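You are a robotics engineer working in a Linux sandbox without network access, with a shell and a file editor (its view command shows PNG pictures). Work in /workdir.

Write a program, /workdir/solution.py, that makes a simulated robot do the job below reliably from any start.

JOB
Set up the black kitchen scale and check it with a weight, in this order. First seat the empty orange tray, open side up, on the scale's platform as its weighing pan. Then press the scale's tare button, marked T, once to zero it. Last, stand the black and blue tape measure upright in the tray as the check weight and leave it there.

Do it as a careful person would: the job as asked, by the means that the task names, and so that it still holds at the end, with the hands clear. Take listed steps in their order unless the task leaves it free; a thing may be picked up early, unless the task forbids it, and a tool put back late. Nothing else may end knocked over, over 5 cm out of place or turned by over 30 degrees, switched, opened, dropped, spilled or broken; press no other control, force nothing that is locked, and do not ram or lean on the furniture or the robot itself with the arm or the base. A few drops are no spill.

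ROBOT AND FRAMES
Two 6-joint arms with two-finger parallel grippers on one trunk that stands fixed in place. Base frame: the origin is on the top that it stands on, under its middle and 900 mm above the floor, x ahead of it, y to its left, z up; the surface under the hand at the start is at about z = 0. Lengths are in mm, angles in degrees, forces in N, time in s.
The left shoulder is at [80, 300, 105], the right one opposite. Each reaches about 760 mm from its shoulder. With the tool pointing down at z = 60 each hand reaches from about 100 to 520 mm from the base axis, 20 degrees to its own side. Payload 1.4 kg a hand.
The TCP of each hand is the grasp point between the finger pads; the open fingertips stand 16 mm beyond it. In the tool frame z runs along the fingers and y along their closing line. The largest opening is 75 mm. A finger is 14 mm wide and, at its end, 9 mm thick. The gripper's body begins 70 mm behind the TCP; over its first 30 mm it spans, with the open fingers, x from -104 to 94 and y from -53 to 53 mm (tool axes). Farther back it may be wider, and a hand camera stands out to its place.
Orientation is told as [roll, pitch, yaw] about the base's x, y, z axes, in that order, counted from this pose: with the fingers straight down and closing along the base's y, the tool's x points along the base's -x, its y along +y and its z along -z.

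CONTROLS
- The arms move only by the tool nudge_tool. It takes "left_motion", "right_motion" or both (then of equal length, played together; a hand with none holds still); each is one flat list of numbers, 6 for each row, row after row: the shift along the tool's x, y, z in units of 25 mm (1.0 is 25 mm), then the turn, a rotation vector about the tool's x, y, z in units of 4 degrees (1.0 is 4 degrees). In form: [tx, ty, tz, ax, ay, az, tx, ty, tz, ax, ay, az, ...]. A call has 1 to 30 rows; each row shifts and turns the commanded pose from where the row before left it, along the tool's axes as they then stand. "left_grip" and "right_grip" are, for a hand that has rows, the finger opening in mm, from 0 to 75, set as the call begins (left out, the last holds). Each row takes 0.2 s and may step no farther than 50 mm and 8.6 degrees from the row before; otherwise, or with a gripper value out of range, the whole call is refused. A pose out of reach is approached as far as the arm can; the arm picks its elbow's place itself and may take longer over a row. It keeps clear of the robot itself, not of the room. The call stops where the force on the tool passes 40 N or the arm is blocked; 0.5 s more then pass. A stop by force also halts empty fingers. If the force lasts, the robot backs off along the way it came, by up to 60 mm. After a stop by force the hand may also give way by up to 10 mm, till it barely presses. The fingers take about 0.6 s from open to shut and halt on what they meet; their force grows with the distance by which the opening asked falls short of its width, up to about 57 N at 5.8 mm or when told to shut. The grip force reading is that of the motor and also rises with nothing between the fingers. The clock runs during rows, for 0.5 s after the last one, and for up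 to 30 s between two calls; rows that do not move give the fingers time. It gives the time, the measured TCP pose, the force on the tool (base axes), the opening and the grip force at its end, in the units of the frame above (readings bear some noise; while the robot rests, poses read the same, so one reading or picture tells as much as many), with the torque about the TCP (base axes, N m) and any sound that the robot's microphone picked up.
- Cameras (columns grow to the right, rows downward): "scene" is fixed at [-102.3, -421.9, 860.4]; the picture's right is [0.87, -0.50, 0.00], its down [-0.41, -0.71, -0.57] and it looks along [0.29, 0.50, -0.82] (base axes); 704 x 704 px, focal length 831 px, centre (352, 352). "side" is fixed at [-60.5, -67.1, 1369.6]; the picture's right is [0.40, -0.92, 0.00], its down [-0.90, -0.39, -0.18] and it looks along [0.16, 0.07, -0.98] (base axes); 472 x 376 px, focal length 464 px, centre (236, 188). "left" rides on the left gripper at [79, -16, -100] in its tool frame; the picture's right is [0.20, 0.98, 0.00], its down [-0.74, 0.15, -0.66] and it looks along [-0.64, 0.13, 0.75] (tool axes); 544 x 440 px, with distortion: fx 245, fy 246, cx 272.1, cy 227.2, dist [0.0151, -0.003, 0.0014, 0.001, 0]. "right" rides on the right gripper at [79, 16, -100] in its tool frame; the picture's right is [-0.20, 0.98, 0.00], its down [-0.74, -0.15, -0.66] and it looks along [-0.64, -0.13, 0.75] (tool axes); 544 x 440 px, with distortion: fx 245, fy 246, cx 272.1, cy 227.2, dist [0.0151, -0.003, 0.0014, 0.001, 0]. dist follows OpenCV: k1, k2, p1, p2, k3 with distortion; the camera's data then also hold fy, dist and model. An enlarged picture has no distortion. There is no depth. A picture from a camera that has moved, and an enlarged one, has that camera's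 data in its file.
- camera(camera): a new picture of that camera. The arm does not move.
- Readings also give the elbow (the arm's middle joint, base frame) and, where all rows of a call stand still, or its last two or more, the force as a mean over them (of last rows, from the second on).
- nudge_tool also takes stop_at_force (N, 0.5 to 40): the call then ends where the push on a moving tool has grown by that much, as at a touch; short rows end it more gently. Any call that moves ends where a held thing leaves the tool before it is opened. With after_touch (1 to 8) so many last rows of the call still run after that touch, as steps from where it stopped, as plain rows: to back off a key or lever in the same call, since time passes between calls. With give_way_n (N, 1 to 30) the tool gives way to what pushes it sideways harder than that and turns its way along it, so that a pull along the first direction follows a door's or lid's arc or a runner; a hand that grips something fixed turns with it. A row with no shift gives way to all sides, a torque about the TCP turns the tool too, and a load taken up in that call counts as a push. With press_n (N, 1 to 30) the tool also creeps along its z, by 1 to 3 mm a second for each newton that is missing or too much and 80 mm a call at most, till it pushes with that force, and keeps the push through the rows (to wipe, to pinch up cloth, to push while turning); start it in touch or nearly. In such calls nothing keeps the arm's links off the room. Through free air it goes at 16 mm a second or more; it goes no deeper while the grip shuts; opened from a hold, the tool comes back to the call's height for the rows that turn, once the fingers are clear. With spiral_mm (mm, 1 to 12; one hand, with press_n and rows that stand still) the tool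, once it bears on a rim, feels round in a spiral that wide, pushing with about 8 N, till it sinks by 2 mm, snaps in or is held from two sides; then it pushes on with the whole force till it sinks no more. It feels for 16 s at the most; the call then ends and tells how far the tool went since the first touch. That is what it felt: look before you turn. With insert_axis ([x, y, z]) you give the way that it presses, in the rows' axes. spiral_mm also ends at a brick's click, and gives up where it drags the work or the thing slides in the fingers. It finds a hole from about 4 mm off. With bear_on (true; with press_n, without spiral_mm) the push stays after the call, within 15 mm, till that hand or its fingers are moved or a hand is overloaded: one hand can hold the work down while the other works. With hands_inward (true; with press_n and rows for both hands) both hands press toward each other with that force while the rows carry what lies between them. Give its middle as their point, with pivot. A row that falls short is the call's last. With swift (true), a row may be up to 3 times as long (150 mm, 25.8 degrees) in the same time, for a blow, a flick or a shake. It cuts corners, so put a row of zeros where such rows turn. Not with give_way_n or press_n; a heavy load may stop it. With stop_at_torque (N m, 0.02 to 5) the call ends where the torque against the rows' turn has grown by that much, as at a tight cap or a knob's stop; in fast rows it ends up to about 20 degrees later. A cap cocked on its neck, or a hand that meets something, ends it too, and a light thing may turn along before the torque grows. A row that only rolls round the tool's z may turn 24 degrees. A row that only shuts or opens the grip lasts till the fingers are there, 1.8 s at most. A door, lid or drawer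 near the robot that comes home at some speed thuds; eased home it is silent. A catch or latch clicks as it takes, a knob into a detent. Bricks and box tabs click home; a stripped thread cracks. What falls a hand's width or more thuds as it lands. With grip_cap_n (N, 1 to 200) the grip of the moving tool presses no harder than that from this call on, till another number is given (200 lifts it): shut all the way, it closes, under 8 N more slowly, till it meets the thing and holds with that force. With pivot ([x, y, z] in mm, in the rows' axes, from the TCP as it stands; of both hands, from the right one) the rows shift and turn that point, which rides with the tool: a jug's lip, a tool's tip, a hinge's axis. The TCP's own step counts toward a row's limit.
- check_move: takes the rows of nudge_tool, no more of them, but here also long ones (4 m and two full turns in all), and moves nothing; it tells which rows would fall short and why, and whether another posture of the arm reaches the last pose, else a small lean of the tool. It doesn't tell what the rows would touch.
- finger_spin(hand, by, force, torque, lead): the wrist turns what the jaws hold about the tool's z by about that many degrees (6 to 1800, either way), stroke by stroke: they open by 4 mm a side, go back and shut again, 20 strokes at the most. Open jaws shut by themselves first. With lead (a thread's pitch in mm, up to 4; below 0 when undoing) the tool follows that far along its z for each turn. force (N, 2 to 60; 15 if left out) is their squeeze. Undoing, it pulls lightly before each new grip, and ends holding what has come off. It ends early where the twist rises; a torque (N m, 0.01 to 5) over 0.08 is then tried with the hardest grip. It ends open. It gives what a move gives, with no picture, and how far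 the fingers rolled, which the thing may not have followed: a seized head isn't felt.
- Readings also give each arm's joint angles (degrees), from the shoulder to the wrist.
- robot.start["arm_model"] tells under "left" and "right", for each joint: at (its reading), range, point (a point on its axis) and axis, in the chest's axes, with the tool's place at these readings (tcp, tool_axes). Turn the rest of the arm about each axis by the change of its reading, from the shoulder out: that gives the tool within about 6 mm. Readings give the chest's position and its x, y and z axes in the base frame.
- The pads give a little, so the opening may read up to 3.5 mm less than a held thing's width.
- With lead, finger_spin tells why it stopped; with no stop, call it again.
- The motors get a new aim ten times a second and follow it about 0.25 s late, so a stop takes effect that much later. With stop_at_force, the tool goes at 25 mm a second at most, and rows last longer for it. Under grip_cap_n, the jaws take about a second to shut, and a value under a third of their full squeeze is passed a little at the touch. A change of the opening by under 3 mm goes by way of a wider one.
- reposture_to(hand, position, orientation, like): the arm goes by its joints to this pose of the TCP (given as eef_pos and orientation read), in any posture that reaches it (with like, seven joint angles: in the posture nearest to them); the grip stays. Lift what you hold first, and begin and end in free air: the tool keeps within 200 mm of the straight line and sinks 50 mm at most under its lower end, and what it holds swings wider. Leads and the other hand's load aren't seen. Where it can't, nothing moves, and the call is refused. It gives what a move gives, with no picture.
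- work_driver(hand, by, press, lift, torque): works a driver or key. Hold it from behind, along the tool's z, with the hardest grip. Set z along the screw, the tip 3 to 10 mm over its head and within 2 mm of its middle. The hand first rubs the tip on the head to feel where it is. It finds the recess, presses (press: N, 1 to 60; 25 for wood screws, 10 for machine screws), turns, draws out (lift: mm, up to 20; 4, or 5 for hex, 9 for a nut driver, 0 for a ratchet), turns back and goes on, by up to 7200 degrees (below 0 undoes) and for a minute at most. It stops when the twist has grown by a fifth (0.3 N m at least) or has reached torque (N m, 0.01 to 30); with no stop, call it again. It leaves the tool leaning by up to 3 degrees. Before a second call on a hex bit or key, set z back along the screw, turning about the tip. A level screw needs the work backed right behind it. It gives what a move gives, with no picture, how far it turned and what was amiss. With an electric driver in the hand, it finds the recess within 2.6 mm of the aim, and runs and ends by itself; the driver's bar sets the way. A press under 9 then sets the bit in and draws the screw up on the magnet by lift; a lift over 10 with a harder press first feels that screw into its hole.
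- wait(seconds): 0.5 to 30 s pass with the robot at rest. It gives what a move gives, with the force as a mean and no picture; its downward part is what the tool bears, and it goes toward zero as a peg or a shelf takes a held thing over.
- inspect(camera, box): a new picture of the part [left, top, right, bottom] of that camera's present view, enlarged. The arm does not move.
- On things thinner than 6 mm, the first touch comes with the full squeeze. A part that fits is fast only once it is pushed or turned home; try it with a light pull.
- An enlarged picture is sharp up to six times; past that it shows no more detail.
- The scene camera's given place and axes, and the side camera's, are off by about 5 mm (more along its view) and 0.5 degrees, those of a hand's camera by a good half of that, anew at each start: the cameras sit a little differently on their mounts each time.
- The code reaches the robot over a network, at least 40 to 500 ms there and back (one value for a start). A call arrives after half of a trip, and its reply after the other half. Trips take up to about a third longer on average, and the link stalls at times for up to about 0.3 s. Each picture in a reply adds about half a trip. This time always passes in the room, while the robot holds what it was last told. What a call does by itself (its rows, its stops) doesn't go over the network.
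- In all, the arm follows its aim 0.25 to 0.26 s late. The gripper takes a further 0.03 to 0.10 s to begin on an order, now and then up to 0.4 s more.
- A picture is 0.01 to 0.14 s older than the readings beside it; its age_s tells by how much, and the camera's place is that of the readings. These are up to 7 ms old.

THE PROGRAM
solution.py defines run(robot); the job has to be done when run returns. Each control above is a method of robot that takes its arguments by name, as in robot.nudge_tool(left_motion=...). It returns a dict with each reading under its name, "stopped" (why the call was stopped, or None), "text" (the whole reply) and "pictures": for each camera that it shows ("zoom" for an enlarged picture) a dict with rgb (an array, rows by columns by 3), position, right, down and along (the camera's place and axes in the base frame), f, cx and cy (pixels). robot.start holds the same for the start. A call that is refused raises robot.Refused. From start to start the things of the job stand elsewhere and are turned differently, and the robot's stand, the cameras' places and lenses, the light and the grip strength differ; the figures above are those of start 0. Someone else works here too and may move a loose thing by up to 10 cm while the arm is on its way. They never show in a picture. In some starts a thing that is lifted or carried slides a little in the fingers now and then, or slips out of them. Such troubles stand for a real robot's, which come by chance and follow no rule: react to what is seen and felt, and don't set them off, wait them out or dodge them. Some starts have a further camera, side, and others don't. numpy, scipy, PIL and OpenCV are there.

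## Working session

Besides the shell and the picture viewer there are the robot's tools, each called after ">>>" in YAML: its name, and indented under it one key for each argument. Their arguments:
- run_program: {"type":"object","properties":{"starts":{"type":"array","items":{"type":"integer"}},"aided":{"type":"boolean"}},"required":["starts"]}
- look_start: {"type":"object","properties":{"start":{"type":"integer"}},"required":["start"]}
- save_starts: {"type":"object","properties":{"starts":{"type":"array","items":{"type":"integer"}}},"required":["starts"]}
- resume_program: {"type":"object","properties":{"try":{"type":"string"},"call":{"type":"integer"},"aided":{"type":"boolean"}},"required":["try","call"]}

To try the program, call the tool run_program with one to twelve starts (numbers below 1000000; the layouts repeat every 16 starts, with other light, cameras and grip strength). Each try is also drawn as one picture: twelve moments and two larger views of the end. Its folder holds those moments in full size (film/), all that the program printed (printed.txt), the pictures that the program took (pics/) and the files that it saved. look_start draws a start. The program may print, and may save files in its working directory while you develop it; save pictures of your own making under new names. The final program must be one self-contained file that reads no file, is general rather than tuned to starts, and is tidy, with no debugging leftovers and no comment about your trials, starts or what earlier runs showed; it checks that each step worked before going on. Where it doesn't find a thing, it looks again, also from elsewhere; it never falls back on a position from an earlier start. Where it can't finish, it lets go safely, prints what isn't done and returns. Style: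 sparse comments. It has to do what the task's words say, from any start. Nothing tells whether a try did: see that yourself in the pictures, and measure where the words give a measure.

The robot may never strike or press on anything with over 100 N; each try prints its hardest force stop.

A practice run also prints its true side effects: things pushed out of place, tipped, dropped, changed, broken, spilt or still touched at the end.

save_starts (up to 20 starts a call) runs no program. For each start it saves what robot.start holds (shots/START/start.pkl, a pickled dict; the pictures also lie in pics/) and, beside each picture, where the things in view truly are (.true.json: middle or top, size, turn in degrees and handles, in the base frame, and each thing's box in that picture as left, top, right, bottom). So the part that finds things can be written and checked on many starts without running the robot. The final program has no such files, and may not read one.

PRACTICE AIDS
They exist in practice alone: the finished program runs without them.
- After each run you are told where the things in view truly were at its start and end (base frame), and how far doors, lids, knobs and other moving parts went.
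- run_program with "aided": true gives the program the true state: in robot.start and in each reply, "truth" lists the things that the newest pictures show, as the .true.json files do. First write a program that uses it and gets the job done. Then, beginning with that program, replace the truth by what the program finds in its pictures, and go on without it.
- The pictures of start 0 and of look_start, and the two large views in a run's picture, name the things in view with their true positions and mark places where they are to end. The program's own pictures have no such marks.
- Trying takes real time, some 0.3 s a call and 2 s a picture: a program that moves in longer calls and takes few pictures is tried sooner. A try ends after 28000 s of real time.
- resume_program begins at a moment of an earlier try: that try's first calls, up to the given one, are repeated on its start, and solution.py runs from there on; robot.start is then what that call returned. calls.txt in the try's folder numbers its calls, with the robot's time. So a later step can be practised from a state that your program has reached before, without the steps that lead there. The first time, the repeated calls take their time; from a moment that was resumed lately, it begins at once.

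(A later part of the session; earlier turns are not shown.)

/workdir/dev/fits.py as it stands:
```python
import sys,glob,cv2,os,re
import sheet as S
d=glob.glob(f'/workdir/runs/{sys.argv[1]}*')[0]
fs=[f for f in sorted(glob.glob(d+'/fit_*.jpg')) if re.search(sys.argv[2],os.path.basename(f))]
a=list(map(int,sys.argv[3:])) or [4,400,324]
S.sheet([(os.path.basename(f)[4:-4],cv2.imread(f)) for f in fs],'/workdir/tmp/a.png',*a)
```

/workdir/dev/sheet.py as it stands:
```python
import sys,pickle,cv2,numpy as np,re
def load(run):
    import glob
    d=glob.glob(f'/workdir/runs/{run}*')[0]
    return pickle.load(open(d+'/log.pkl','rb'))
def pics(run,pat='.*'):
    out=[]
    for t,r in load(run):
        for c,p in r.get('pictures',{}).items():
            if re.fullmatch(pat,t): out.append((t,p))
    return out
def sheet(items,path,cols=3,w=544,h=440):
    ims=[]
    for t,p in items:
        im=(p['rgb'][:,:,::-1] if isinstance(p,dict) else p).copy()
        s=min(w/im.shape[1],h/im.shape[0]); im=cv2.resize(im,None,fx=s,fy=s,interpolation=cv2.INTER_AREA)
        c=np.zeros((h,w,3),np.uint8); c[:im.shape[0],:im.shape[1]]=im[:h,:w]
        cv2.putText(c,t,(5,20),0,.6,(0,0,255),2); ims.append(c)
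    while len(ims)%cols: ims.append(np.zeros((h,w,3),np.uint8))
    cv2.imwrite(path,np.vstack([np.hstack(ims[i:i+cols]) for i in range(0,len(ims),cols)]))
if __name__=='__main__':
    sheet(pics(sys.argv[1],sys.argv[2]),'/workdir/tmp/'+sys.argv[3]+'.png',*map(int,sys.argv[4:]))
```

```bash
cd /workdir/dev && cat p6_job.py hook.py build.py brief.sh replay.py
```

```text
# ---------------------------------------------------------------- the job

MOST_STEPS = 20


def approach(cell, model):
    """Bring a hand close over a thing, planning anew whenever it turns out to lie elsewhere."""
    for _ in range(5):
        plan, planned = choose(cell, model), cell.poses[model]
        arm, hold = plan.arm, plan.hold
        near = hold.entry @ shift(z=-(42 if model is TRAY else 50 if hold.entry is hold.pose else 35))
        cell.failed_grips.append((arm, planned @ hold.pose))
        arm.travel(arm.solve(ease(arm, Room(arm, cell.poses, model), planned @ hold.entry, hold.gap)[1]), hold.gap)
        for close in (False, True):
            cell.look(arm, model)
            off, angle = apart(planned, cell.poses[model])
            if off > 25 or angle > 10:
                cell.failed_grips.pop()
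                if close:
                    arm.withdraw()
                break
            arm.settle(cell.poses[model] @ near)
        else:
            return plan
    raise Setback(f'the {model.name} does not stay in place')


def pick(cell, model):
    plan = approach(cell, model)
    arm, hold = plan.arm, plan.hold
    if hold.entry is not hold.pose:
        arm.go(cell.poses[model] @ hold.entry, 6, stop_at_force=16)
        cell.look(arm, model)
        arm.settle(cell.poses[model] @ hold.entry, 1.0)
    pose, cell.spreads[model] = cell.poses[model], UNKNOWN
    arm.go(pose @ hold.pose, 6, stop_at_force=16)
    if apart(arm.pose, pose @ hold.pose)[0] > 8:
        raise Setback(f'the fingers did not get round the {model.name}')
    arm.grip(0)
    note('gripped', arm.gap, place(inv(pose) @ arm.pose))
    if arm.gap < LEAST_GAP[model]:
        raise Setback(f'the fingers missed the {model.name}')
    cell.failed_grips.pop()
    del cell.poses[model]
    if lean(pose) < 3 and place(pose)[2] < 3:
        cell.vacated[model] = pose
    arm.held, arm.hold = model, inv(pose) @ arm.pose
    arm.go(lifted(model, pose) @ arm.hold, 12)
    return plan


def check_hold(arm, view):
    """Measure how the tray sits in the fingers, where it may have slid or swung about their closing line."""
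    def poses(x):
        return arm.pose @ shift(*x[:3]) @ twist(x[3:]) @ inv(arm.hold), view.pose
    starts = [(along, 0, out, 0, angle, 0) for along in (0, -15, 15) for out in (0, 10) for angle in (0, -15, 15)]
    found = max((fit(view, TRAY, poses, np.diag([12.0, 3, 8, 3, 15, 2]) ** 2, start) for start in starts),
                key=lambda f: strength(f) - 2 * f.surprise)
    note('held', arm.side, TRAY, f'{found.x} gap {arm.gap}', found, view)
    if convincing(TRAY, found, True):
        arm.hold = inv(found.pose) @ arm.pose


def put(cell, arm, gap, options, seat=None):
    """Carry the held thing to a seat, set it down there and let go."""
    model, arrived = arm.held, False
    for _ in range(5):
        view = arm.view() if model is TRAY or arrived and seat.base else None
        if model is TRAY:
            check_hold(arm, view)
        if arrived and seat.base and not cell.track(arm, view, seat.base):
            cell.spreads[seat.base] = UNKNOWN
            raise Setback(f'the {seat.base.name} is not where it was')
        if seat is None or not placings(arm, Room(arm, cell.poses, model), model, Hold(arm.hold, arm.hold, gap, 0), [seat], (0,)):
            seat, arrived = choose_seat(arm, gap, options), False
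        above = lifted(model, goal(cell, seat))
        if arrived and max(apart(arm.load, above)) < 25:
            break
        arm.follow(carry_path(arm, model, arm.hold, arm.load, above), chunk=7)
        arrived = True
    else:
        raise Setback(f'the {model.name} does not stay in the fingers')
    end = goal(cell, seat) @ arm.hold
    arm.go(shift(z=16) @ end, 10)
    arm.lower(end if model is TRAY else shift(z=-7) @ end)
    note('set down', place(arm.load) - place(goal(cell, seat)), arm.reading('contact_force'))
    release(cell, arm, gap)


def release(cell, arm, gap):
    model = arm.held
    cell.poses[model], cell.spreads[model], arm.held = cell.levelled(model, arm.load), UNKNOWN, None
    arm.grip(gap)
    arm.withdraw()


def move(cell, model):
    plan = pick(cell, model)
    put(cell, plan.arm, plan.hold.gap, seats(model) + stopovers(cell, model), plan.seat)


def examine(cell, *models, aslant=0):
    """Go and look at things from close by."""
    arm, joints = viewpoint(cell, models[0], aslant)
    if np.abs(joints - arm.joints).max() > 6 or arm.gap < OPEN - 10:
        arm.travel(joints, OPEN)
    return arm, cell.look(arm, *models)


def on_scale(cell):
    return [model for model in (SCALE, TRAY, TAPE) if model in cell.poses and cell.covers(SCALE, place(cell.poses[model]))]


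def press(cell):
    arm, touch = press_pose(cell)
    arm.travel(arm.solve(cell.poses[SCALE] @ touch @ shift(z=-50)), 0)
    for _ in range(4):
        cell.look(arm, SCALE)
        above = shift(z=14) @ cell.poses[SCALE] @ touch
        if apart(arm.pose, above)[0] < 8:
            break
        arm.go(above)
    else:
        raise Setback('the fingers do not come over the tare button')
    arm.settle(above)
    note('above', place(arm.pose) - place(above))
    cell.pressed = True
    arm.nudge([arm.upward(-2.5)] * 11 + [arm.upward(10)] * 3, stop_at_force=8, after_touch=3)
    cell.clicked = 'click' in cell.readings['text']
    note('pressed', cell.clicked, place(arm.pose), [l for l in cell.readings['text'].split('\n') if 'touch' in l])
    arm.withdraw()


def tare(cell):
    """Press the button, and again only if the display shows that the press did not take."""
    if not cell.pressed:
        press(cell)
    shown = []
    for aslant in (0, 30, -30):
        arm, view = examine(cell, *on_scale(cell), aslant=aslant)
        box = view.box(carry(cell.poses[SCALE], DISPLAY.mean(0)), 50)
        shown.append(box and read_display(arm.view(box, view.tone), cell.poses[SCALE]))
        note('digits', shown)
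        if shown[-1] == 1 or shown[-1] and not cell.clicked:
            break
    cell.tared = cell.pressed = 1 in shown or cell.clicked and not any(shown)
    if not cell.tared:
        raise Setback('the scale does not show zero')


def tray_seated(cell):
    """Whether the tray sits on the platform; once the scale is zeroed, a small offset is left alone."""
    if TRAY not in cell.poses or SCALE not in cell.poses:
        return False
    pose, slack = inv(cell.poses[SCALE] @ PLATFORM) @ cell.poses[TRAY], 18 if cell.pressed else 9
    return math.hypot(*place(pose)) < slack and lean(pose) < 4 and abs((heading(pose) + 45) % 90 - 45) < slack


def tape_standing(cell):
    if TAPE not in cell.poses or TRAY not in cell.poses:
        return False
    pose = inv(cell.poses[TRAY]) @ cell.poses[TAPE]
    x, y, _ = np.abs(carry(pose, outline(TAPE)[0].points)).max(0)
    return lean(pose) < 10 and x < TRAY.solid.length / 2 - 3 and y < TRAY.solid.width / 2 - 3


def undone(cell):
    steps = (('the tray is not seated on the platform', tray_seated(cell)), ('the scale is not zeroed', cell.tared),
             ('the tape measure does not stand in the tray', tape_standing(cell)))
    return [text for text, done in steps if not done]


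def free_hands(cell):
    """After a setback, put down what is still held and back the fingers off."""
    for arm in cell.arms:
        if arm.held and arm.gap >= LEAST_GAP[arm.held]:
            put(cell, arm, arm.gap + 25, stopovers(cell, arm.held) or seats(arm.held))
        elif arm.held:
            release(cell, arm, OPEN)
        elif place(arm.pose)[2] < 90:
            arm.grip(max(arm.gap, 32))
            arm.withdraw()


def advance(cell):
    """Check what is in doubt and take the next step; tells whether the job is done."""
    cell.find(SCALE, TRAY, *[TAPE] * cell.tared)
    if any(cell.spreads[model] is not CLOSE for model in on_scale(cell)):
        examine(cell, *on_scale(cell))
    for model in (TRAY, TAPE):
        if model in cell.poses and cell.spreads[model] is UNKNOWN:
            examine(cell, model)
    note('state', undone(cell), place(inv(cell.poses[SCALE] @ PLATFORM) @ cell.poses[TRAY]))
    if not tray_seated(cell):
        move(cell, TRAY)
    elif not cell.tared:
        tare(cell)
    elif not tape_standing(cell):
        move(cell, TAPE)
    else:
        return True
    return False


def finish(cell):
    """Leave nothing in the fingers, and the arms out of the way."""
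    for arm in cell.arms:
        with suppress(Setback):
            if arm.held:
                arm.lower(shift(z=-lowest(arm.held, arm.load)) @ arm.pose)
        with suppress(Setback):
            if arm.held:
                release(cell, arm, min(arm.gap + 25, OPEN))
    for arm in cell.arms:
        with suppress(Setback):
            arm.park()


def run(robot):
    cell = Cell(robot)
    with suppress(Setback):
        for arm in cell.arms:
            arm.follow(arm.swing([arm.joints, arm.tucked(arm.joints[0]), arm.parking]), chunk=25)
        cell.survey((JAR, GLUE_STICK, SCALE, TRAY, TAPE))
    upset = False
    for _ in range(MOST_STEPS):
        try:
            if upset:
                free_hands(cell)
                upset = False
            if advance(cell):
                break
        except Setback as setback:
            note('SETBACK', str(setback))
            print(f'Setback: {setback}.')
            upset = True
    finish(cell)
    print('Not done: ' + '; '.join(undone(cell)) + '.' if undone(cell) else 'Done.')

import pickle, traceback, time as _time
_LOG, _TXT = [], []
np.set_printoptions(precision=1, suppress=True, linewidth=220)
_STATE = {'truth': {}, 't': 0.0}
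def _fmt(a):
    if isinstance(a, Model): return a.name
    if isinstance(a, Fit):
        t = _STATE['truth'].get(_STATE.get('m')); e = ''
        return f'sup {a.support:.2f} len {a.length:.0f}/{a.marks:.0f} at {place(a.pose)} yaw {heading(a.pose):.1f} lean {lean(a.pose):.1f}'
    if isinstance(a, Plan): return f'hold {place(a.hold.pose)} yaw {heading(a.hold.pose @ DOWN):.0f} tilt {np.degrees(np.arcsin(-a.hold.pose[2, 0])):.0f} gap {a.hold.gap} seat {place(a.seat.pose)} {heading(a.seat.pose):.0f} {lean(a.seat.pose):.0f}'
    if isinstance(a, (float, np.floating)): return f'{a:.2f}'
    return str(a)
def note(*args):
    line = f'[{len(_LOG)}] ' + ' '.join(_fmt(a) for a in args if not isinstance(a, View) and a is not None)
    _TXT.append(line)
    if isinstance(args[-1], View):
        v, m, f = args[-1], args[2], args[4]
        im = v.rgb[:, :, ::-1].copy()
        cs, _ = cv2.findContours((v.depth < 1e4).astype(np.uint8), cv2.RETR_LIST, cv2.CHAIN_APPROX_NONE); cv2.drawContours(im, cs, -1, (255, 0, 255), 1)
        if f is not None:
            for p in m.parts:
                uv, _ = v.project(carry(f.pose, p.points), getattr(f, 'camera', None))
                cv2.polylines(im, [np.round((uv[hull(uv)] - .5) * 8).astype(np.int32)], True, (0, 255, 0), 1, cv2.LINE_AA, 3)
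        cv2.imwrite(f'fit_{len(_LOG):03d}_{len(_TXT):03d}_{args[0]}_{m.name[:4]}.jpg', im)
class _Robot:
    def __init__(s, robot):
        s._r, s.start, s.Refused = robot, robot.start, robot.Refused
        _LOG.append(('start', {}, dict(robot.start)))
    def __getattr__(s, name):
        def f(**k):
            r = getattr(s._r, name)(**k)
            _LOG.append((name, k, dict(r)))
            extra = [f'{a}: {b}' for a, b in r.items() if any(w in a for w in ('reach', 'sound', 'hear', 'short'))]
            if r.get('stopped') or extra: _TXT.append(f'[{len(_LOG)}] ! {r.get("stopped")} {extra}')
            if 'truth' in r and r.get('pictures'):
                th = r['truth']['things'] if isinstance(r['truth'], dict) else r['truth']
                _TXT.append(f'[{len(_LOG)}]    true ' + ' '.join(f"{o['name'][-7:]} {o.get('centre', o.get('top'))} {o.get('yaw')} {o.get('tilt', '')}" for o in th if o['name'] in ('printed tray', 'tape measure', 'kitchen scale pan')).replace('.0', ''))
            return r
        return f
_run = run
def run(robot):
    try:
        _run(_Robot(robot))
    except Exception:
        _TXT.append(traceback.format_exc()); print(traceback.format_exc()[-600:])
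    finally:
        pickle.dump(_LOG, open('log.pkl', 'wb')); open('notes.txt', 'w').write('\n'.join(_TXT) + '\n')
import sys,glob,re
src='\n'.join(open(p).read() for p in sorted(glob.glob('/workdir/dev/p[0-9]_*.py')))
open('/workdir/dev/sol.py','w').write(src)
if len(sys.argv)==1: src=re.sub(r'(?m)^ *note\(.*\n','',src)
for extra in sys.argv[1:]: src+='\n'+open('/workdir/dev/'+extra).read()
open('/workdir/solution.py','w').write(src)
#!/bin/bash
# brief.sh RUN [regex]: key notes of every start of a run
for d in /workdir/runs/$1*; do echo "== $(basename $d)"; grep -E "${2:-gripped|set down|SETB|plan|seat |pressed|digits|! [^N]|reach|thud|Trace|Error}" $d/notes.txt | grep -v ' true ' | sed -e 's/the tray is not seated on the platform/A/; s/the scale is not zeroed/B/; s/the tape measure does not stand in the tray/C/; s/; the commanded.*//; s/tape measure/tape/; s/; it went on.*//; s/  */ /g' | cut -c1-150; done
"""cell=replay(run, upto): runs the program on logged replies; returns the cell when call number upto+1 is asked for"""
import sol,glob,pickle,sys
from vis import *
class Stop(BaseException): pass
def replay(run,upto=10**9,verbose=False):
    L=pickle.load(open(glob.glob(f'/workdir/runs/{run}*')[0]+'/log.pkl','rb')); box={}
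    def note(*a):
        if verbose: print(f'[{R.i}]',*[x.name if isinstance(x,Model) else (f'sup {x.support:.2f} len {x.length:.0f}/{x.marks:.0f} {place(x.pose)} {heading(x.pose):.1f} {lean(x.pose):.1f}' if isinstance(x,Fit) else x) for x in a if not isinstance(x,(View,Plan))])
    sol.note=note
    class R:
        start=L[0][2]; i=1
        class Refused(Exception): pass
        def __getattr__(s,name):
            def f(**k):
                if R.i>=min(upto,len(L)) or L[R.i][0]!=name: print('stop at',R.i,name); raise Stop
                R.i+=1; return L[R.i-1][2]
            return f
    init=sol.Cell.__init__
    def grab(s,r): init(s,r); box['c']=s
    sol.Cell.__init__=grab
    try: sol.run(R())
    except Stop: pass
    sol.Cell.__init__=init
    return box['c'],L
```

```bash
cd /workdir/dev && cat p2_vision.py
```

```text
# ---------------------------------------------------------------- the things

# A part is convex and of one colour; facing is None for a main body, else the way its face looks.
Part = namedtuple('Part', 'points colour facing weight')
UPRIGHT = np.eye(4)


class Model(namedtuple('Model', 'name parts solid stances middle radius symmetry grain')):
    __hash__, __eq__ = object.__hash__, object.__eq__


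TRAY_FLOOR = 3.0
TRAY = Model('tray', [Part(slab(149.6, 108.4, 11, (1.5, 29.7)), 'orange', None, 1.0)],
             Solid(150, 110, 10, 30, 3), [UPRIGHT], np.array([0, 0, 15.0]), 93.0, 180, 3.0)

PLATFORM = shift(16, 0, 18)
BUTTON = shift(-86, -55, 21)
DISPLAY = block((-98.2, -73.8), (-30.2, 30.2), (18,))
UNIT_WIDTH, DIGIT_WIDTH = 17.5, 12.0
SCALE = Model('scale', [Part(slab(220, 170, 20, (12, 18)), 'black', None, 1.0), Part(DISPLAY, 'pale', (0, 0, 1), 0.6)],
              Solid(220, 170, 18, 18, 0), [UPRIGHT], np.array([0, 0, 18.0]), 139.0, 360, 3.0)

TAPE_PROFILE = [(32, 0), (35, 3), (35, 27), (33, 39), (30, 47.5), (25, 55), (18.5, 60), (11, 63.2), (3, 64.6)]
TAPE = Model('tape measure',
             [Part(np.array([(s * x, y, z) for x, z in TAPE_PROFILE for s in (-1, 1) for y in (-15.5, 15.5)]), 'dark', None, 1.0),
              Part(carry(shift(20.5, 0, 59) @ turn('y', 42), slab(18, 16, 6, (0, 4.5))), 'blue', (0.67, 0, 0.74), 0.4),
              Part(wheel(-1, 31, 27, (-15.5, -18.5)), 'blue', (0, -1, 0), 0.3),
              Part(wheel(-1, 31, 27, (15.5, 18.5)), 'blue', (0, 1, 0), 0.3),
              Part(block((-21, 19), (-18.5,), (18, 43)), None, (0, -1, 0), 0.0),
              Part(block((-12, 10), (18.5, 20), (7, 54)), None, (0, 1, 0), 0.0)],
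             Solid(71, 37, 3, 66, 0), [UPRIGHT, shift(0, 32, 17) @ turn('x', 90), shift(0, -32, 17) @ turn('x', -90)],
             np.array([0, 0, 32.0]), 50.0, 360, 1.5)

# Tall things on the bench that the hands have to pass.
GLUE_STICK = Model('glue stick', [Part(slab(25, 25, 12.5, (10, 92)), 'purple', None, 1.0)],
                   post(14, 93), [UPRIGHT], np.array([0, 0, 50.0]), 30.0, 1, 2.0)
JAR = Model('jar', [Part(slab(56, 56, 28, (86, 102)), 'orange', None, 1.0)],
            post(33, 103), [UPRIGHT], np.array([0, 0, 95.0]), 35.0, 1, 2.0)


# ---------------------------------------------------------------- pictures

BARE_BENCH = block(np.arange(-60, 160, 10), np.arange(-600, 600, 10), (0,))
WOOD_OVER_GRIPPER = np.array([0.145, -0.31, 0.95])


def ramp(x, low, high):
    return np.clip((x - low) / (high - low), 0, 1)


def hull(uv):
    return cv2.convexHull(uv.astype(np.float32), returnPoints=False).ravel()


def fill(image, uv, value, grow=0.0):
    outline = np.round(np.clip(uv[hull(uv)] - 0.5, -3e4, 3e4) * 8).astype(np.int32)
    cv2.fillConvexPoly(image, outline, value, cv2.LINE_8, 3)
    if grow >= 0.5:
        cv2.polylines(image, [np.vstack([outline, outline[:1]])], False, value, min(int(2 * grow + 1), 500), cv2.LINE_8, 3)


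class View:
    """An undistorted picture with its camera, its colour maps and what the robot hides in it."""

    def __init__(self, picture, tone=None):
        self.f, self.centre = picture['f'], np.array([picture['cx'], picture['cy']])
        self.pose = np.eye(4)
        self.pose[:3] = np.stack([picture[k] for k in ('right', 'down', 'along', 'position')], 1)
        self.pose[:3, :3] = Rotation.from_matrix(self.pose[:3, :3]).as_matrix()
        rgb = np.ascontiguousarray(picture['rgb'])
        self.size = np.array(rgb.shape[1::-1])
        self.depth = np.full(rgb.shape[:2], 1e5, np.float32)
        if 'dist' in picture:
            ideal = np.array([[self.f, 0, self.centre[0] - 0.5], [0, self.f, self.centre[1] - 0.5], [0, 0, 1]])
            real = ideal.copy()
            real[1, 1] = picture.get('fy', self.f)
            lens = real, np.asarray(picture['dist'], float), None, ideal
            self.depth[cv2.undistort(np.full(rgb.shape[:2], 255, np.uint8), *lens) < 255] = 0
            rgb = cv2.undistort(rgb, *lens)
        self.rgb = rgb
        r, g, b = np.moveaxis(np.log(cv2.GaussianBlur(rgb.astype(np.float32), (0, 0), 0.7) + 2), 2, 0)
        logs = np.stack([r - g, b - g, g], 2)
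        self.tone = self.wood_tone(logs, 'dist' in picture) if tone is None else tone
        red, blue, light = np.moveaxis(logs - self.tone.astype(np.float32), 2, 0)
        dark = ramp(2.5 * np.minimum(blue, 0.6) - light, 0.65, 1.15) * ramp(red, 0.3, 0.15)
        self.maps = {
            'orange': ramp(red - blue, 0.25, 0.5) * ramp(red, 0.08, 0.2) * ramp(blue, 0.1, 0.0),
            'dark': dark,
            'black': dark * ramp(blue - red, 0.74, 0.6),
            'blue': ramp(blue - red, 0.6, 0.95) * ramp(red, -0.1, -0.2) * ramp(light, -1.5, -1.2),
            'pale': ramp(light, -0.75, -0.3) * ramp(blue - red, 0.15, 0.3) * ramp(blue, 0.5, 0.4),
            'purple': ramp(blue, 0.6, 0.8) * ramp(red, 0.05, 0.15)}

    def wood_tone(self, logs, on_hand):
        """Log colour of the bench top, against which all colours are judged."""
        if not on_hand:
            uv = self.project(BARE_BENCH)[0].astype(int)
            pixels = logs[tuple(uv[((uv >= 0) & (uv < self.size)).all(1)].T[::-1])]
            yellow = pixels[:, 0] - pixels[:, 1]
            return np.median(pixels[yellow > np.percentile(yellow, 75) - 0.15], 0)
        tone = np.median(logs[385:435, 200:350].reshape(-1, 3), 0) + WOOD_OVER_GRIPPER
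        pixels = logs[::3, ::3].reshape(-1, 3)
        for _ in range(3):
            near = pixels[(np.abs(pixels - tone) < (0.08, 0.11, 0.6)).all(1)]
            if len(near) > 0.04 * len(pixels):
                tone = np.median(near, 0)
        return tone

    def project(self, points, pose=None):
        local = carry(inv(self.pose if pose is None else pose), points)
        depth = np.maximum(local[..., 2], 5.0)
        return self.centre + self.f * local[..., :2] / depth[..., None], depth

    def behind(self, pieces, margin):
        """The same view with these pieces standing in it."""
        view = copy.copy(self)
        view.depth = self.depth.copy()
        for points, radius in pieces:
            uv, depth = self.project(points)
            ahead = depth > radius + 20
            if ahead.any():
                cover = np.zeros(self.depth.shape, np.uint8)
                fill(cover, uv[ahead], 1, (radius + margin) * self.f / np.median(depth[ahead]))
                view.depth[cover > 0] = np.minimum(view.depth[cover > 0], np.median(depth[ahead]))
        return view

    def box(self, point, radius):
        """The part of the picture round a point, or None if that lies outside."""
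        uv, depth = self.project(point)
        reach = radius * self.f / depth
        low, high = np.clip([uv - reach, uv + reach], 0, self.size).astype(int)
        return [*map(int, low), *map(int, high)] if np.all(high - low > max(reach, 16)) else None

    def sample(self, image, uv):
        uv = (uv - 0.5).astype(np.float32)
        return cv2.remap(image, uv[..., 0], uv[..., 1], cv2.INTER_LINEAR)

    def visible(self, uv, depth, colour):
        """Where a colour can be judged: not behind the robot, nor, if it is dark like the robot, in front of it."""
        uv = (uv - 0.5).astype(np.float32)
        free = cv2.remap(self.depth, uv[..., 0], uv[..., 1], cv2.INTER_NEAREST)
        return (free > (1e4 if colour in ('dark', 'black') else depth)) & (depth > 5)

    def overhead(self, corner, cells, grain, height, colours):
        """Each colour's map and visibility, resampled on a level grid whose columns run along x."""
        x, y = np.meshgrid(*(corner[k] + (np.arange(cells[k]) + 0.5) * grain for k in (0, 1)))
        uv, depth = self.project(np.stack([x, y, np.full_like(x, height)], -1))
        seen = {colour: self.visible(uv, depth - 30, colour).astype(np.float32) for colour in colours}
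        return {colour: self.sample(self.maps[colour], uv) * seen[colour] for colour in colours}, seen


def aspect(part, pose, eye):
    """How squarely a part faces the eye, from -1 to 1."""
    toward = carry(inv(pose), eye) - part.points.mean(0)
    return 1.0 if part.facing is None else np.dot(part.facing, toward) / np.linalg.norm(toward)


def front_to_back(model, pose, eye):
    def layer(part):
        return 0 if part.facing is None else np.sign(aspect(part, pose, eye))
    return sorted((p for p in model.parts if p.colour or layer(p) > 0), key=lambda p: (-layer(p), p.colour is not None))


def stencil(model, pose, eye, half):
    """How the thing should look on the level grid through its middle: (colour, sign, weight, mask) terms."""
    middle = carry(pose, model.middle)
    labels = np.zeros((2 * half, 2 * half), np.uint8)
    parts = front_to_back(model, pose, eye)[::-1]
    for index, part in enumerate(parts, 1):
        rays = carry(pose, part.points) - eye
        flat = eye[:2] + rays[:, :2] * ((middle[2] - eye[2]) / np.minimum(rays[:, 2:], -5))
        fill(labels, (flat - middle[:2]) / model.grain + half, index)
    halo = cv2.dilate(labels, np.ones((9, 9), np.uint8)).astype(bool) & (labels == 0)
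    terms = [(model.parts[0].colour, -1, 1.0, halo)]
    for index, part in enumerate(parts, 1):
        mask = labels == index
        if part.colour:
            terms.append((part.colour, 1, part.weight * min(mask.sum() / 60, 1) * ramp(abs(aspect(part, pose, eye)), 0.2, 0.5), mask))
        if part.facing is None and len(parts) > 1:
            terms.append((model.parts[1].colour, -1, 0.5, mask))
    return terms


def colours_of(model):
    return {part.colour for part in model.parts if part.colour}


def match(view, model, pose, reach, yaws):
    """Best (score, pose) of the thing, slid by up to reach and turned about the vertical by one of yaws."""
    eye, middle, best = place(view.pose), carry(pose, model.middle), (-1.0, pose)
    slant = min(math.dist(middle, eye) / max(eye[2] - middle[2], 1), 4)
    half, slack = int((model.radius + model.middle[2] * slant) / model.grain) + 5, int(reach / model.grain)
    maps, seen = view.overhead(middle[:2] - (half + slack) * model.grain, (2 * (half + slack),) * 2, model.grain, middle[2],
                               colours_of(model))
    for yaw in yaws:
        turned = displaced(model, pose, (0, 0, 0, 0, 0, yaw))
        total, weights = 0.0, 0.0
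        for colour, sign, weight, mask in stencil(model, turned, eye, half):
            if weight > 0 and mask.any():
                mask = (mask / mask.sum()).astype(np.float32)
                share = cv2.matchTemplate(seen[colour], mask, cv2.TM_CCORR)
                total += sign * weight * (2 * cv2.matchTemplate(maps[colour], mask, cv2.TM_CCORR) - share) / np.maximum(share, 0.4)
                weights += weight
        row, col = np.unravel_index(np.argmax(total), total.shape)
        if total[row, col] / weights > best[0]:
            best = total[row, col] / weights, shift((col - slack) * model.grain, (row - slack) * model.grain) @ turned
    return best


def likely_spots(view, model, count=4):
    """Places on the bench where the colours of the thing gather."""
    grain, corner = 4.0, np.array([-160.0, -880.0])
    maps, seen = view.overhead(corner, (230, 440), grain, model.middle[2], colours_of(model))
    def mean(colour, width):
        size = (int(width / grain),) * 2
        return cv2.blur(maps[colour], size) / np.maximum(cv2.blur(seen[colour], size), 0.4)
    colour = model.parts[0].colour
    score = mean(colour, model.radius) - 0.6 * mean(colour, 2.6 * model.radius)
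    if model is TAPE:
        score = (mean('dark', 70) - 0.6 * mean('dark', 140) - 0.5 * mean('blue', 70)) * ramp(mean('blue', 60), 0.005, 0.03)
    spots = []
    while len(spots) < count and score.max() > 0.06:
        row, col = np.unravel_index(np.argmax(score), score.shape)
        spots.append(corner + (col + 0.5, row + 0.5) * np.array(grain))
        cv2.circle(score, (int(col), int(row)), int((model.radius + 20) / grain), 0, -1)
    return spots


def edges(view, model, pose, camera, search):
    """Points of the thing's outlines, their normals in the picture, the edges found along these, and their clearness."""
    found, nearer = [], []
    for part in front_to_back(model, pose, place(camera)):
        uv, depth = view.project(carry(pose, part.points), camera)
        ring = hull(uv)
        outline, solid = uv[ring], part.points[ring]
        steps = np.roll(outline, -1, 0) - outline
        lengths = np.linalg.norm(steps, axis=1) + 1e-9
        if part.colour and abs(aspect(part, pose, place(camera))) > 0.3:
            pixel = view.f / np.median(depth)
            marks = np.linspace(0, lengths.sum(), int(np.clip(lengths.sum() / pixel / (1.3 * model.grain), 8, 200)), endpoint=False)
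            k = np.searchsorted(np.cumsum(lengths), marks, 'right')
            t = (marks - np.cumsum(lengths)[k] + lengths[k]) / lengths[k]
            near, far = depth[ring][k], np.roll(depth[ring], -1)[k]
            points = solid[k] + (t * near / (t * near + (1 - t) * far))[:, None] * (np.roll(solid, -1, 0) - solid)[k]
            at, depth = view.project(carry(pose, points), camera)
            normals = steps[k][:, ::-1] * (1, -1) / lengths[k][:, None]
            normals *= np.sign(((at - outline.mean(0)) * normals).sum(1))[:, None]
            free = np.array([all(cv2.pointPolygonTest(o, tuple(p), True) < -pixel for o in nearer) for p in at])
            step = np.maximum(0.5 * view.f / depth, 0.5)
            span = max(int(search * pixel / np.median(step)), 3)
            line = at[:, None] + np.arange(-span - 4, span + 5)[None, :, None] * (step[:, None] * normals)[:, None]
            seen = view.visible(line, depth[:, None] + 10, part.colour)
            drop = ndimage.correlate1d(view.sample(view.maps[part.colour], line), np.array([1, 2, 2, 3, 0, -3, -2, -2, -1]) / 8, 1)
            drop = (drop * ndimage.minimum_filter1d(seen, 9, 1))[:, 4:-4]
            offsets = np.arange(-span, span + 1)
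            peak = np.argmax(drop * (1 - 0.3 * (offsets / span) ** 2), 1)
            around = np.clip(drop - 0.6 * drop[np.arange(len(at)), peak][:, None], 0, None) * (np.abs(offsets - offsets[peak][:, None]) <= 3)
            offset = (around * offsets).sum(1) / np.maximum(around.sum(1), 1e-6)
            clear = ramp(drop[np.arange(len(at)), peak], 0.2, 0.5)
            keep = free & (seen[:, span:span + 9].all(1) | (clear > 0))
            main = np.full(len(at), part.facing is None)
            found.append([a[keep] for a in (points, normals, at + (offset * step)[:, None] * normals, clear, main)])
        nearer.append(outline.astype(np.float32))
    return [np.concatenate(a) for a in zip(*found)]


# Support is the share of the visible outlines that edges confirm; length and marks are those of the body and of its details.
Fit = namedtuple('Fit', 'pose camera x cov support length marks surprise')


def fit(view, model, poses, cov, start=(), searches=(14, 9, 5, 3, 2)):
    """Fit outlines to edges. poses(x) gives the poses of the thing and the camera; x has mean zero and covariance cov."""
    x, prior = np.r_[start, np.zeros(len(cov) - len(start))], np.linalg.inv(cov)
    for search in np.repeat(searches, 2):
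        points, normals, targets, clear, main = edges(view, model, *poses(x), search)
        if len(points) < 8:
            return Fit(*poses(x), x, cov, 0.0, 0.0, 0.0, 0.0)
        def misses(x):
            pose, camera = poses(x)
            uv, depth = view.project(carry(pose, points), camera)
            return ((uv - targets) * normals).sum(1) * depth / view.f
        miss = misses(x)
        slopes = np.stack([(misses(x + 0.01 * e) - miss) / 0.01 for e in np.eye(len(x))], 1)
        weight = clear / (1 + (miss / (0.5 * search)) ** 2) / 2.5 ** 2
        hessian = prior + slopes.T @ (weight[:, None] * slopes)
        x = x - np.linalg.solve(hessian, prior @ x + slopes.T @ (weight * miss))
    good = clear * (np.abs(misses(x)) < 2.0)
    lengths = 1.3 * model.grain * good[main].sum(), 1.3 * model.grain * good[~main].sum()
    return Fit(*poses(x), x, np.linalg.inv(hessian), good.mean(), *lengths, x @ prior @ x)


def displaced(model, pose, x):
    """The pose shifted by x[:3] and turned about its middle by x[3:], along the base's axes."""
    middle = carry(pose, model.middle)
    return shift(*(middle + x[:3])) @ twist(x[3:6]) @ shift(*-middle) @ pose


def displacement(model, a, b):
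    return np.r_[carry(b, model.middle) - carry(a, model.middle), a[:3, :3] @ rotvec(a, b)]


def fit_fixed(view, model, pose, spread=(20, 20, 0.3, 0.3, 0.3, 20)):
    return fit(view, model, lambda x: (displaced(model, pose, x), view.pose), np.diag(spread) ** 2)


def strength(found):
    return found.support * (found.length + found.marks)


def convincing(model, found, known=False):
    """Whether a fit shows the thing; where it wasn't expected, its details must show too."""
    return (found.support > (0.5 if known else 0.6) and found.length + found.marks > (1.1 if known else 2.4) * model.radius
            and (known or found.marks >= {SCALE: 80, TAPE: 20}.get(model, 0)))


def read_display(view, scale):
    """The number of digits that the scale shows, or None if they can't be made out."""
    along, up = np.meshgrid(np.arange(27.5, -27.5, -0.2), np.arange(10.8, -10.8, -0.2))
    uv, depth = view.project(carry(scale, DISPLAY.mean(0) + np.stack([up, along, 0 * up], -1)))
    if not view.visible(uv, depth, 'pale').all():
        return None
    green = cv2.GaussianBlur(view.sample(view.rgb[..., 1].astype(np.float32), uv), (0, 0), 1.0)
    ink = 1 - green / np.maximum(cv2.morphologyEx(green, cv2.MORPH_CLOSE, np.ones((23, 23))), 1)
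    _, _, boxes, _ = cv2.connectedComponentsWithStats((ink > max(0.45 * np.percentile(ink, 97), 0.12)).astype(np.uint8))
    signs = [(left, left + width) for left, _, width, height, _ in boxes[1:] * 0.2 if height > 6 and width > 2]
    if len(signs) < 2 or abs(np.min(signs) + np.max(signs) - 55) > 8:
        return None
    return max(1, round((np.ptp(signs) - UNIT_WIDTH) / DIGIT_WIDTH))
```

```bash
cd /workdir/dev && ls ../runs | tail -20; ./brief.sh 011_start27 | head -40; cat t_plan.py calls.py
```

```text
006_start0
007_start0
007_start1
008_start0
008_start1
009_start0
009_start11
009_start2
009_start3
009_start7
009_start9
010_start3
011_start20
011_start21
011_start23
011_start25
011_start27
011_start28
011_start30
011_start31
== 011_start27
[16] plan left tray 23.44 hold [ -0. -53. 30.] yaw -0 tilt 10 gap 32.0 seat [16. 0. 18.] -90 0
[23] gripped 1.80 [ -0.9 -52.7 30.4]
[33] set down [ 3. -0.3 0.5] [3.7, -1.6, 2.5]
[44] pressed True [372.8 62.9 62.1] ['a touch in row 10
[48] digits [1]
[48] plan left tape -3.80 hold [-0. -1.8 30.8] yaw 90 tilt 15 gap 75.0 seat [0. 0. 3.] 15 0
[58] ! None ["left hand out of reach, approached as far as the arm can: row 5 (row 5: the arm would meet the robot's body; short by 6.0 mm and 0.0 deg
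[58] SETBACK the fingers did not get round the tape
[60] SETBACK no free way for the left arm
[60] SETBACK no free way for the left arm
[60] SETBACK no free way for the left arm
[60] SETBACK no free way for the left arm
[60] SETBACK no free way for the left arm
[60] SETBACK no free way for the left arm
[60] SETBACK no free way for the left arm
[60] SETBACK no free way for the left arm
[60] SETBACK no free way for the left arm
[60] SETBACK no free way for the left arm
[60] SETBACK no free way for the left arm
[60] SETBACK no free way for the left arm
[60] SETBACK no free way for the left arm
[60] SETBACK no free way for the left arm
[60] SETBACK no free way for the left arm
[60] SETBACK no free way for the left arm
[60] SETBACK no free way for the left arm
import sol,sys
from vis import *
sol.note=lambda *a:None
class R:
    pass
def cell_for(i):
    s=pickle.load(open(f'../shots/{i}/start.pkl','rb')); tr=truth(json.load(open(f'../shots/{i}/pics/000_side.true.json'))['things'])
    r=R(); r.start=s; c=Cell(r); c.readings=dict(s)
    for side,sg in SIDES.items(): c.readings[side+'_joint angles']=[-55,-12,0,95,85,90,0]
    c.poses={m:tr[m.name] for m in (SCALE,TRAY,TAPE,JAR,GLUE_STICK)}; c.vacated={}
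    return c
def show(a): return f'{a.arm.side} {a.score:.0f} hold {place(a.hold.pose)} yaw {heading(a.hold.pose @ DOWN):.0f} tilt {np.degrees(np.arcsin(-a.hold.pose[2, 0])):.0f} seat {place(a.seat.pose)} {heading(a.seat.pose):.0f} {lean(a.seat.pose):.0f}'
if __name__=='__main__':
  for i in range(16):
    c=cell_for(i); line=f'{i}'; t0=time.time()
    for m in (TRAY,TAPE):
        try: p=choose(c,m); line+=' | '+show(p); c.vacated[m]=c.poses[m]; c.poses[m]=goal(c,p.seat)
        except Setback as e: line+=' | FAIL'
    a,q=viewpoint(c,SCALE); b,T=press_pose(c); line+=f' | view {a.side[0]} {heading(forward(a.side,q)@DOWN):.0f} {180-lean(forward(a.side,q)):.0f} press {b.side[0]} {heading(T@DOWN):.0f} {180-lean(T):.0f}'
    print(line,f'{time.time()-t0:.1f}s')
import sys,glob,pickle,numpy as np
np.set_printoptions(precision=1,suppress=True,linewidth=200)
L=pickle.load(open(glob.glob(f'/workdir/runs/{sys.argv[1]}*')[0]+'/log.pkl','rb'))
lo,hi=map(int,sys.argv[2].split('-'))
for i,(n,k,r) in enumerate(L):
    if lo<=i+1<=hi and 'time_s' in r:
        s='left' if 'left_motion' in k or k.get('hand')=='left' else 'right'
        m=np.reshape(k.get(s+'_motion',np.zeros(6)),(-1,6))
        print(i+1,s[0],'t',r['time_s'],'rows',len(m),m[:,:3].sum(0)*25,{a:b for a,b in k.items() if 'motion' not in a},'pos',r[s+'_eef_pos'],r[s+'_orientation'],'F',r[s+'_contact_force'],'gap',r[s+'_finger_gap'],r[s+'_gripper_force'],r['stopped'] or '')
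```

```bash
cd /workdir/runs/011_start27 && ls . film | head -60; grep -n "" notes.txt | sed -n '40,90p' | cut -c1-220
```

```text
.:
calls.txt
film
film.png
fit_005_003_fixed_jar.jpg
fit_006_005_fixed_scal.jpg
fit_007_007_fixed_scal.jpg
fit_008_009_fixed_scal.jpg
fit_009_011_fixed_tray.jpg
fit_010_013_fixed_tape.jpg
fit_012_016_fixed_glue.jpg
fit_013_018_fixed_scal.jpg
fit_016_020_hand_scal.jpg
fit_016_021_hand_jar.jpg
fit_018_025_hand_tray.jpg
fit_018_026_hand_glue.jpg
fit_020_028_hand_tray.jpg
fit_020_029_hand_glue.jpg
fit_025_032_held_tray.jpg
fit_029_034_held_tray.jpg
fit_029_035_hand_scal.jpg
fit_038_038_hand_scal.jpg
fit_038_039_hand_tray.jpg
fit_038_040_hand_jar.jpg
fit_040_043_hand_scal.jpg
fit_040_044_hand_jar.jpg
fit_042_046_hand_scal.jpg
fit_042_047_hand_jar.jpg
fit_047_052_hand_scal.jpg
fit_047_053_hand_tray.jpg
fit_047_054_hand_jar.jpg
fit_050_060_hand_tape.jpg
fit_053_062_hand_tape.jpg
fit_055_064_hand_tape.jpg
log.pkl
notes.txt
pics
printed.txt
solution.py

film:
00_0s.png
01_7s.png
02_13s.png
03_30s.png
04_37s.png
05_51s.png
06_58s.png
07_71s.png
08_77s.png
09_95s.png
10_103s.png
11_111s.png
40:[38] hand left jar 0.76 sup 0.98 len 193/0 at [446.   -6.4  -0.1] yaw 4.0 lean 0.0
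41:[38] state ['the scale is not zeroed', 'the tape measure does not stand in the tray'] [ 4.  -0.9  0.1]
42:[40]    true ed tray [503, 119, 33] -90 0 ale pan [498, 120, 18] -90  measure [83, -7, 33] -84 1
43:[40] hand left scale 1.58 sup 0.88 len 406/152 at [464.3 115.7   0. ] yaw -0.7 lean 0.2
44:[40] hand left jar 3.63 sup 0.94 len 149/0 at [451.3  -7.6  -0. ] yaw 4.1 lean 0.2
45:[42]    true ed tray [503, 119, 33] -90 0 ale pan [498, 120, 18] -90  measure [83, -7, 33] -84 1
46:[42] hand left scale 0.88 sup 0.89 len 410/150 at [463.6 117.2   0. ] yaw -1.1 lean 0.2
47:[42] hand left jar 1.82 sup 0.98 len 148/0 at [455.   -7.5   0. ] yaw 4.0 lean 0.2
48:[43] above [ 0.5 -0.1 -1.8]
49:[44] ! None ['heard: click']
50:[44] pressed True [372.8  62.9  62.1] ['a touch in row 10; it went on from row 12']
51:[47]    true ed tray [503, 119, 33] -90 0 ale pan [498, 120, 18] -90  measure [83, -7, 33] -84 1
52:[47] hand left scale 2.12 sup 0.97 len 417/176 at [465.7 116.8  -0.1] yaw -1.0 lean 0.2
53:[47] hand left tray 0.40 sup 0.99 len 389/0 at [487.3 114.9  18.1] yaw -91.1 lean 0.1
54:[47] hand left jar 4.81 sup 1.00 len 195/0 at [450.8  -6.7  -0.1] yaw 3.9 lean 0.1
55:[48]    true ed tray [503, 119, 33] -90 0 ale pan [498, 120, 18] -90  measure [83, -7, 33] -84 1
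56:[48] digits [1]
57:[48] state ['the tape measure does not stand in the tray'] [ 5.7 -1.5  0.1]
58:[48] plan left tape measure -3.80 hold [-0.  -1.8 30.8] yaw 90 tilt 15 gap 75.0 seat [0. 0. 3.] 15 0
59:[50]    true ed tray [503, 119, 33] -90 0 ale pan [498, 120, 18] -90  measure [83, -7, 33] -84 1
60:[50] hand left tape measure 0.84 sup 0.93 len 86/57 at [ 66.  -16.9   0. ] yaw -84.3 lean 0.1
61:[53]    true ed tray [503, 119, 33] -90 0 ale pan [498, 120, 18] -90  measure [83, -7, 33] -84 1
62:[53] hand left tape measure 0.75 sup 0.98 len 74/71 at [ 65.1 -15.3   0. ] yaw -84.7 lean 0.1
63:[55]    true ed tray [503, 119, 33] -90 0 ale pan [498, 120, 18] -90  measure [83, -7, 33] -84 1
64:[55] hand left tape measure 0.62 sup 0.96 len 58/61 at [ 65.8 -14.    0.1] yaw -84.6 lean 0.1
65:[58] ! None ["left hand out of reach, approached as far as the arm can: row 5 (row 5: the arm would meet the robot's body; short by 6.0 mm and 0.0 degrees)"]
66:[58] SETBACK the fingers did not get round the tape measure
67:[60] SETBACK no free way for the left arm
68:[60] SETBACK no free way for the left arm
69:[60] SETBACK no free way for the left arm
70:[60] SETBACK no free way for the left arm
71:[60] SETBACK no free way for the left arm
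72:[60] SETBACK no free way for the left arm
73:[60] SETBACK no free way for the left arm
74:[60] SETBACK no free way for the left arm
75:[60] SETBACK no free way for the left arm
76:[60] SETBACK no free way for the left arm
77:[60] SETBACK no free way for the left arm
78:[60] SETBACK no free way for the left arm
79:[60] SETBACK no free way for the left arm
80:[60] SETBACK no free way for the left arm
81:[60] SETBACK no free way for the left arm
82:[60] SETBACK no free way for the left arm
83:[60] SETBACK no free way for the left arm
```

View /workdir/runs/011_start27/film.png

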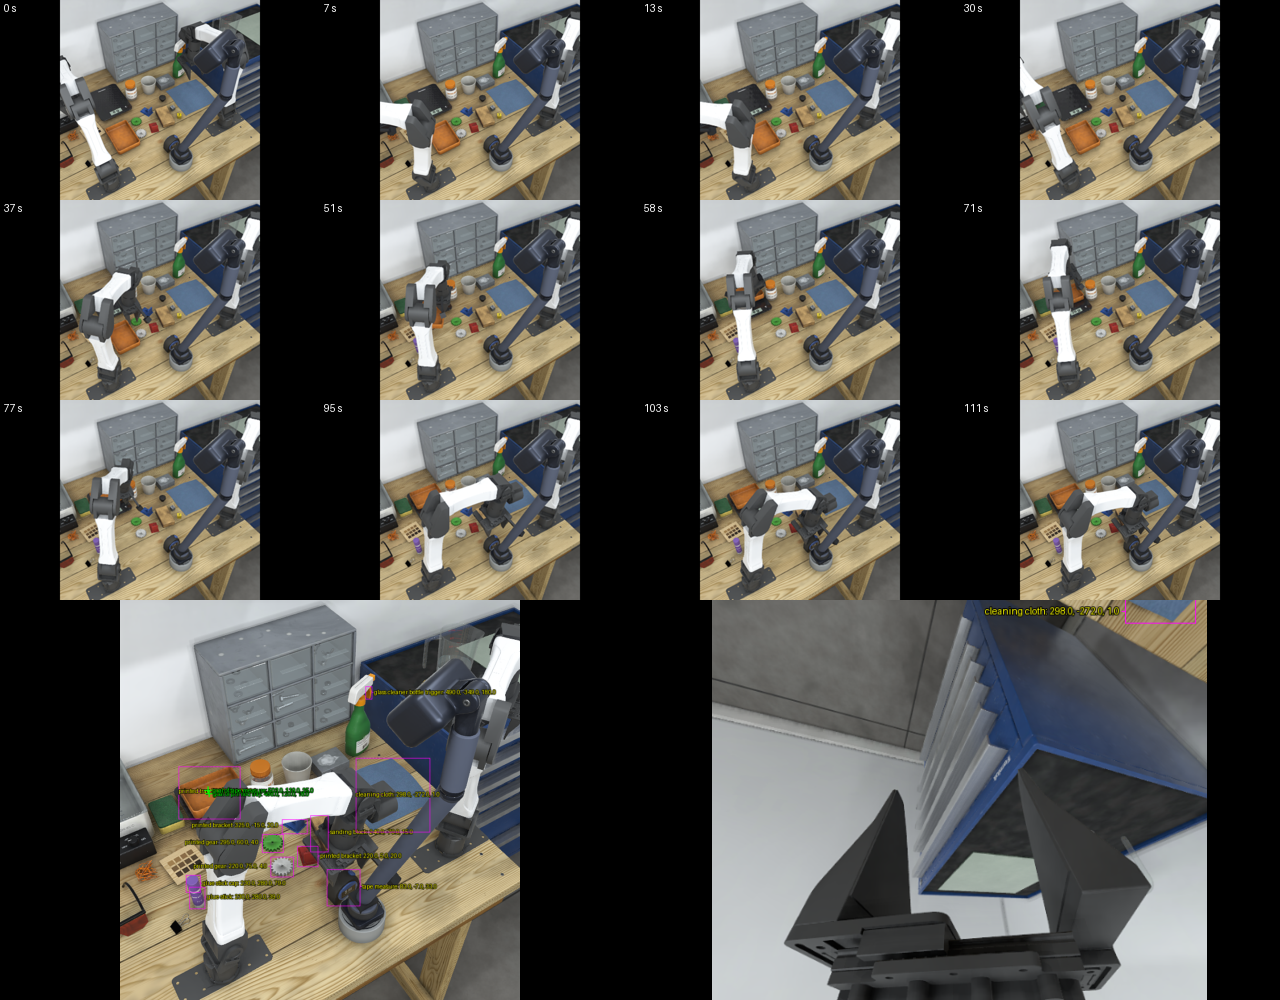

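```bash
cd /workdir/dev && python3 calls.py 011_start27 48-62; python3 t_plan.py; python3 fits.py 011_start27 tape
```

```text
49 l t 94.9 rows 12 [ 371.8 -125.5 -100.3] {'left_grip': 75.0} pos [33.2, -32.0, 167.2] [-5.6, -14.4, 5.5] F [-0.7, -3.9, 1.3] gap 74.9 0.1 
51 l t 98.2 rows 6 [-5.2 -2.6 56.5] {} pos [55.6, -36.9, 116.8] [-6.1, -14.8, 6.7] F [0.1, -0.6, 1.4] gap 74.9 0.1 
52 l t 99.2 rows 1 [ 3.7 -0.9  1.7] {} pos [52.8, -37.7, 114.0] [-6.3, -15.0, 6.3] F [0.3, 1.6, -1.4] gap 74.9 0.1 
54 l t 102.5 rows 6 [ 0.8  3.4 33.7] {'stop_at_force': 16} pos [60.8, -38.7, 79.9] [-6.3, -15.3, 6.0] F [-1.0, -2.0, -0.3] gap 74.9 0.1 
56 l t 104.5 rows 1 [-1.6  2.2 -2.1] {} pos [60.9, -36.9, 81.9] [-6.6, -15.3, 6.0] F [-0.4, -2.9, 0.9] gap 74.9 0.0 
57 l t 105.5 rows 1 [-1.1  0.7  0.4] {} pos [63.1, -35.7, 82.4] [-6.7, -15.3, 6.3] F [-0.9, -3.3, 0.2] gap 74.9 0.1 
58 l t 107.5 rows 7 [12.   2.9 38.7] {'stop_at_force': 16} pos [62.9, -35.6, 61.0] [-6.5, -15.0, 5.9] F [-0.2, 0.4, 1.5] gap 74.9 0.2 
59 l t 109.1 rows 4 [0. 0. 0.] {'left_grip': 74.9} pos [62.9, -35.5, 60.9] [-6.5, -15.0, 5.9] F [-0.2, 0.5, 1.2] gap 74.9 0.1 
60 l t 110.9 rows 5 [  0.6  -3.6 -50.1] {} pos [48.3, -33.9, 105.8] [-6.1, -14.9, 5.4] F [0.9, 0.6, -2.2] gap 74.9 0.0 
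0 | left 23 hold [ -0. -53.  30.] yaw -0 tilt 10 seat [16.  0. 18.] -90 0 | left 38 hold [ 0.  0. 42.] yaw 180 tilt 20 seat [0. 0. 3.] -105 0 | view l 0 15 press r 0 25 6.4s
1 | left 22 hold [ -0. -53.  30.] yaw -0 tilt 20 seat [16.  0. 18.] -90 0 | right 36 hold [ 0.  0. 42.] yaw 180 tilt 35 seat [0. 0. 3.] -90 0 | view l -0 15 press r 0 25 6.7s
2 | left 22 hold [ -0. -53.  30.] yaw -0 tilt 20 seat [16.  0. 18.] -90 0 | right 35 hold [ 0.  0. 42.] yaw 0 tilt 35 seat [0. 0. 3.] 90 0 | view l -0 15 press r 0 25 6.8s
3 | left 23 hold [ -0. -53.  30.] yaw -0 tilt 10 seat [16.  0. 18.] -90 0 | left 38 hold [ 0.  0. 42.] yaw 0 tilt 20 seat [0. 0. 3.] 75 0 | view l 0 15 press r 0 25 6.4s
4 | left 23 hold [ -0. -53.  30.] yaw -0 tilt 10 seat [16.  0. 18.] -90 0 | left 35 hold [ 0.  0. 42.] yaw 0 tilt 20 seat [0. 0. 3.] 75 0 | view l 0 10 press r 0 25 7.4s
5 | left 23 hold [ -0. -53.  30.] yaw -0 tilt 10 seat [16.  0. 18.] -90 0 | left 30 hold [ 0.  0. 42.] yaw 0 tilt 20 seat [0. 0. 3.] 75 0 | view l 0 15 press r 0 25 6.2s
6 | left 23 hold [ -0. -53.  30.] yaw -0 tilt 10 seat [16.  0. 18.] -90 0 | left 35 hold [ 0.  0. 42.] yaw 0 tilt 20 seat [0. 0. 3.] 75 0 | view l 0 15 press r 0 25 7.0s
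7 | right 23 hold [ 0. 53. 30.] yaw 180 tilt 10 seat [16.  0. 18.] 90 0 | right 38 hold [ 0.  0. 42.] yaw 0 tilt 15 seat [0. 0. 3.] -105 0 | view r -0 10 press r 0 25 7.5s
8 | left 23 hold [ -0. -53.  30.] yaw -0 tilt 10 seat [16.  0. 18.] -90 0 | left 36 hold [ 0.  0. 42.] yaw 0 tilt 35 seat [0. 0. 3.] 75 0 | view l 0 15 press r 0 25 7.0s
9 | left 22 hold [ -0. -53.  30.] yaw -0 tilt 20 seat [16.  0. 18.] -90 0 | left 12 hold [ 0.   3.  30.3] yaw -90 tilt 25 seat [0. 0. 3.] 150 0 | view l -0 15 press r 0 25 6.5s
10 | left 23 hold [ -0. -53.  30.] yaw -0 tilt 10 seat [16.  0. 18.] -90 0 | left 38 hold [ 0.  0. 42.] yaw 180 tilt 20 seat [0. 0. 3.] -105 0 | view l 0 15 press r 0 25 5.9s
11 | left 23 hold [ -0. -53.  30.] yaw -0 tilt 10 seat [16.  0. 18.] -90 0 | left 10 hold [ 0.   4.  29.7] yaw -90 tilt 35 seat [0. 0. 3.] 180 0 | view l 0 10 press l 0 25 7.5s
12 | left 23 hold [ -0. -53.  30.] yaw -0 tilt 10 seat [16.  0. 18.] -90 0 | left 33 hold [ 0.  0. 42.] yaw 0 tilt 30 seat [0. 0. 3.] 75 0 | view l 0 10 press l 0 25 7.1s
13 | left 23 hold [ -0. -53.  30.] yaw -0 tilt 10 seat [16.  0. 18.] -90 0 | left 35 hold [ 0.  0. 42.] yaw 0 tilt 20 seat [0. 0. 3.] 75 0 | view l 0 15 press r 0 25 6.7s
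14 | left 23 hold [ -0. -53.  30.] yaw -0 tilt 10 seat [16.  0. 18.] -90 0 | right 26 hold [ 0.  0. 42.] yaw 0 tilt 30 seat [0. 0. 3.] 75 0 | view l 0 15 press r 0 25 7.5s
15 | left 22 hold [ -0. -53.  30.] yaw -0 tilt 20 seat [16.  0. 18.] -90 0 | left 34 hold [ 0.  0. 42.] yaw 0 tilt 30 seat [0. 0. 3.] 75 0 | view l -0 15 press r 0 25 7.0s
```

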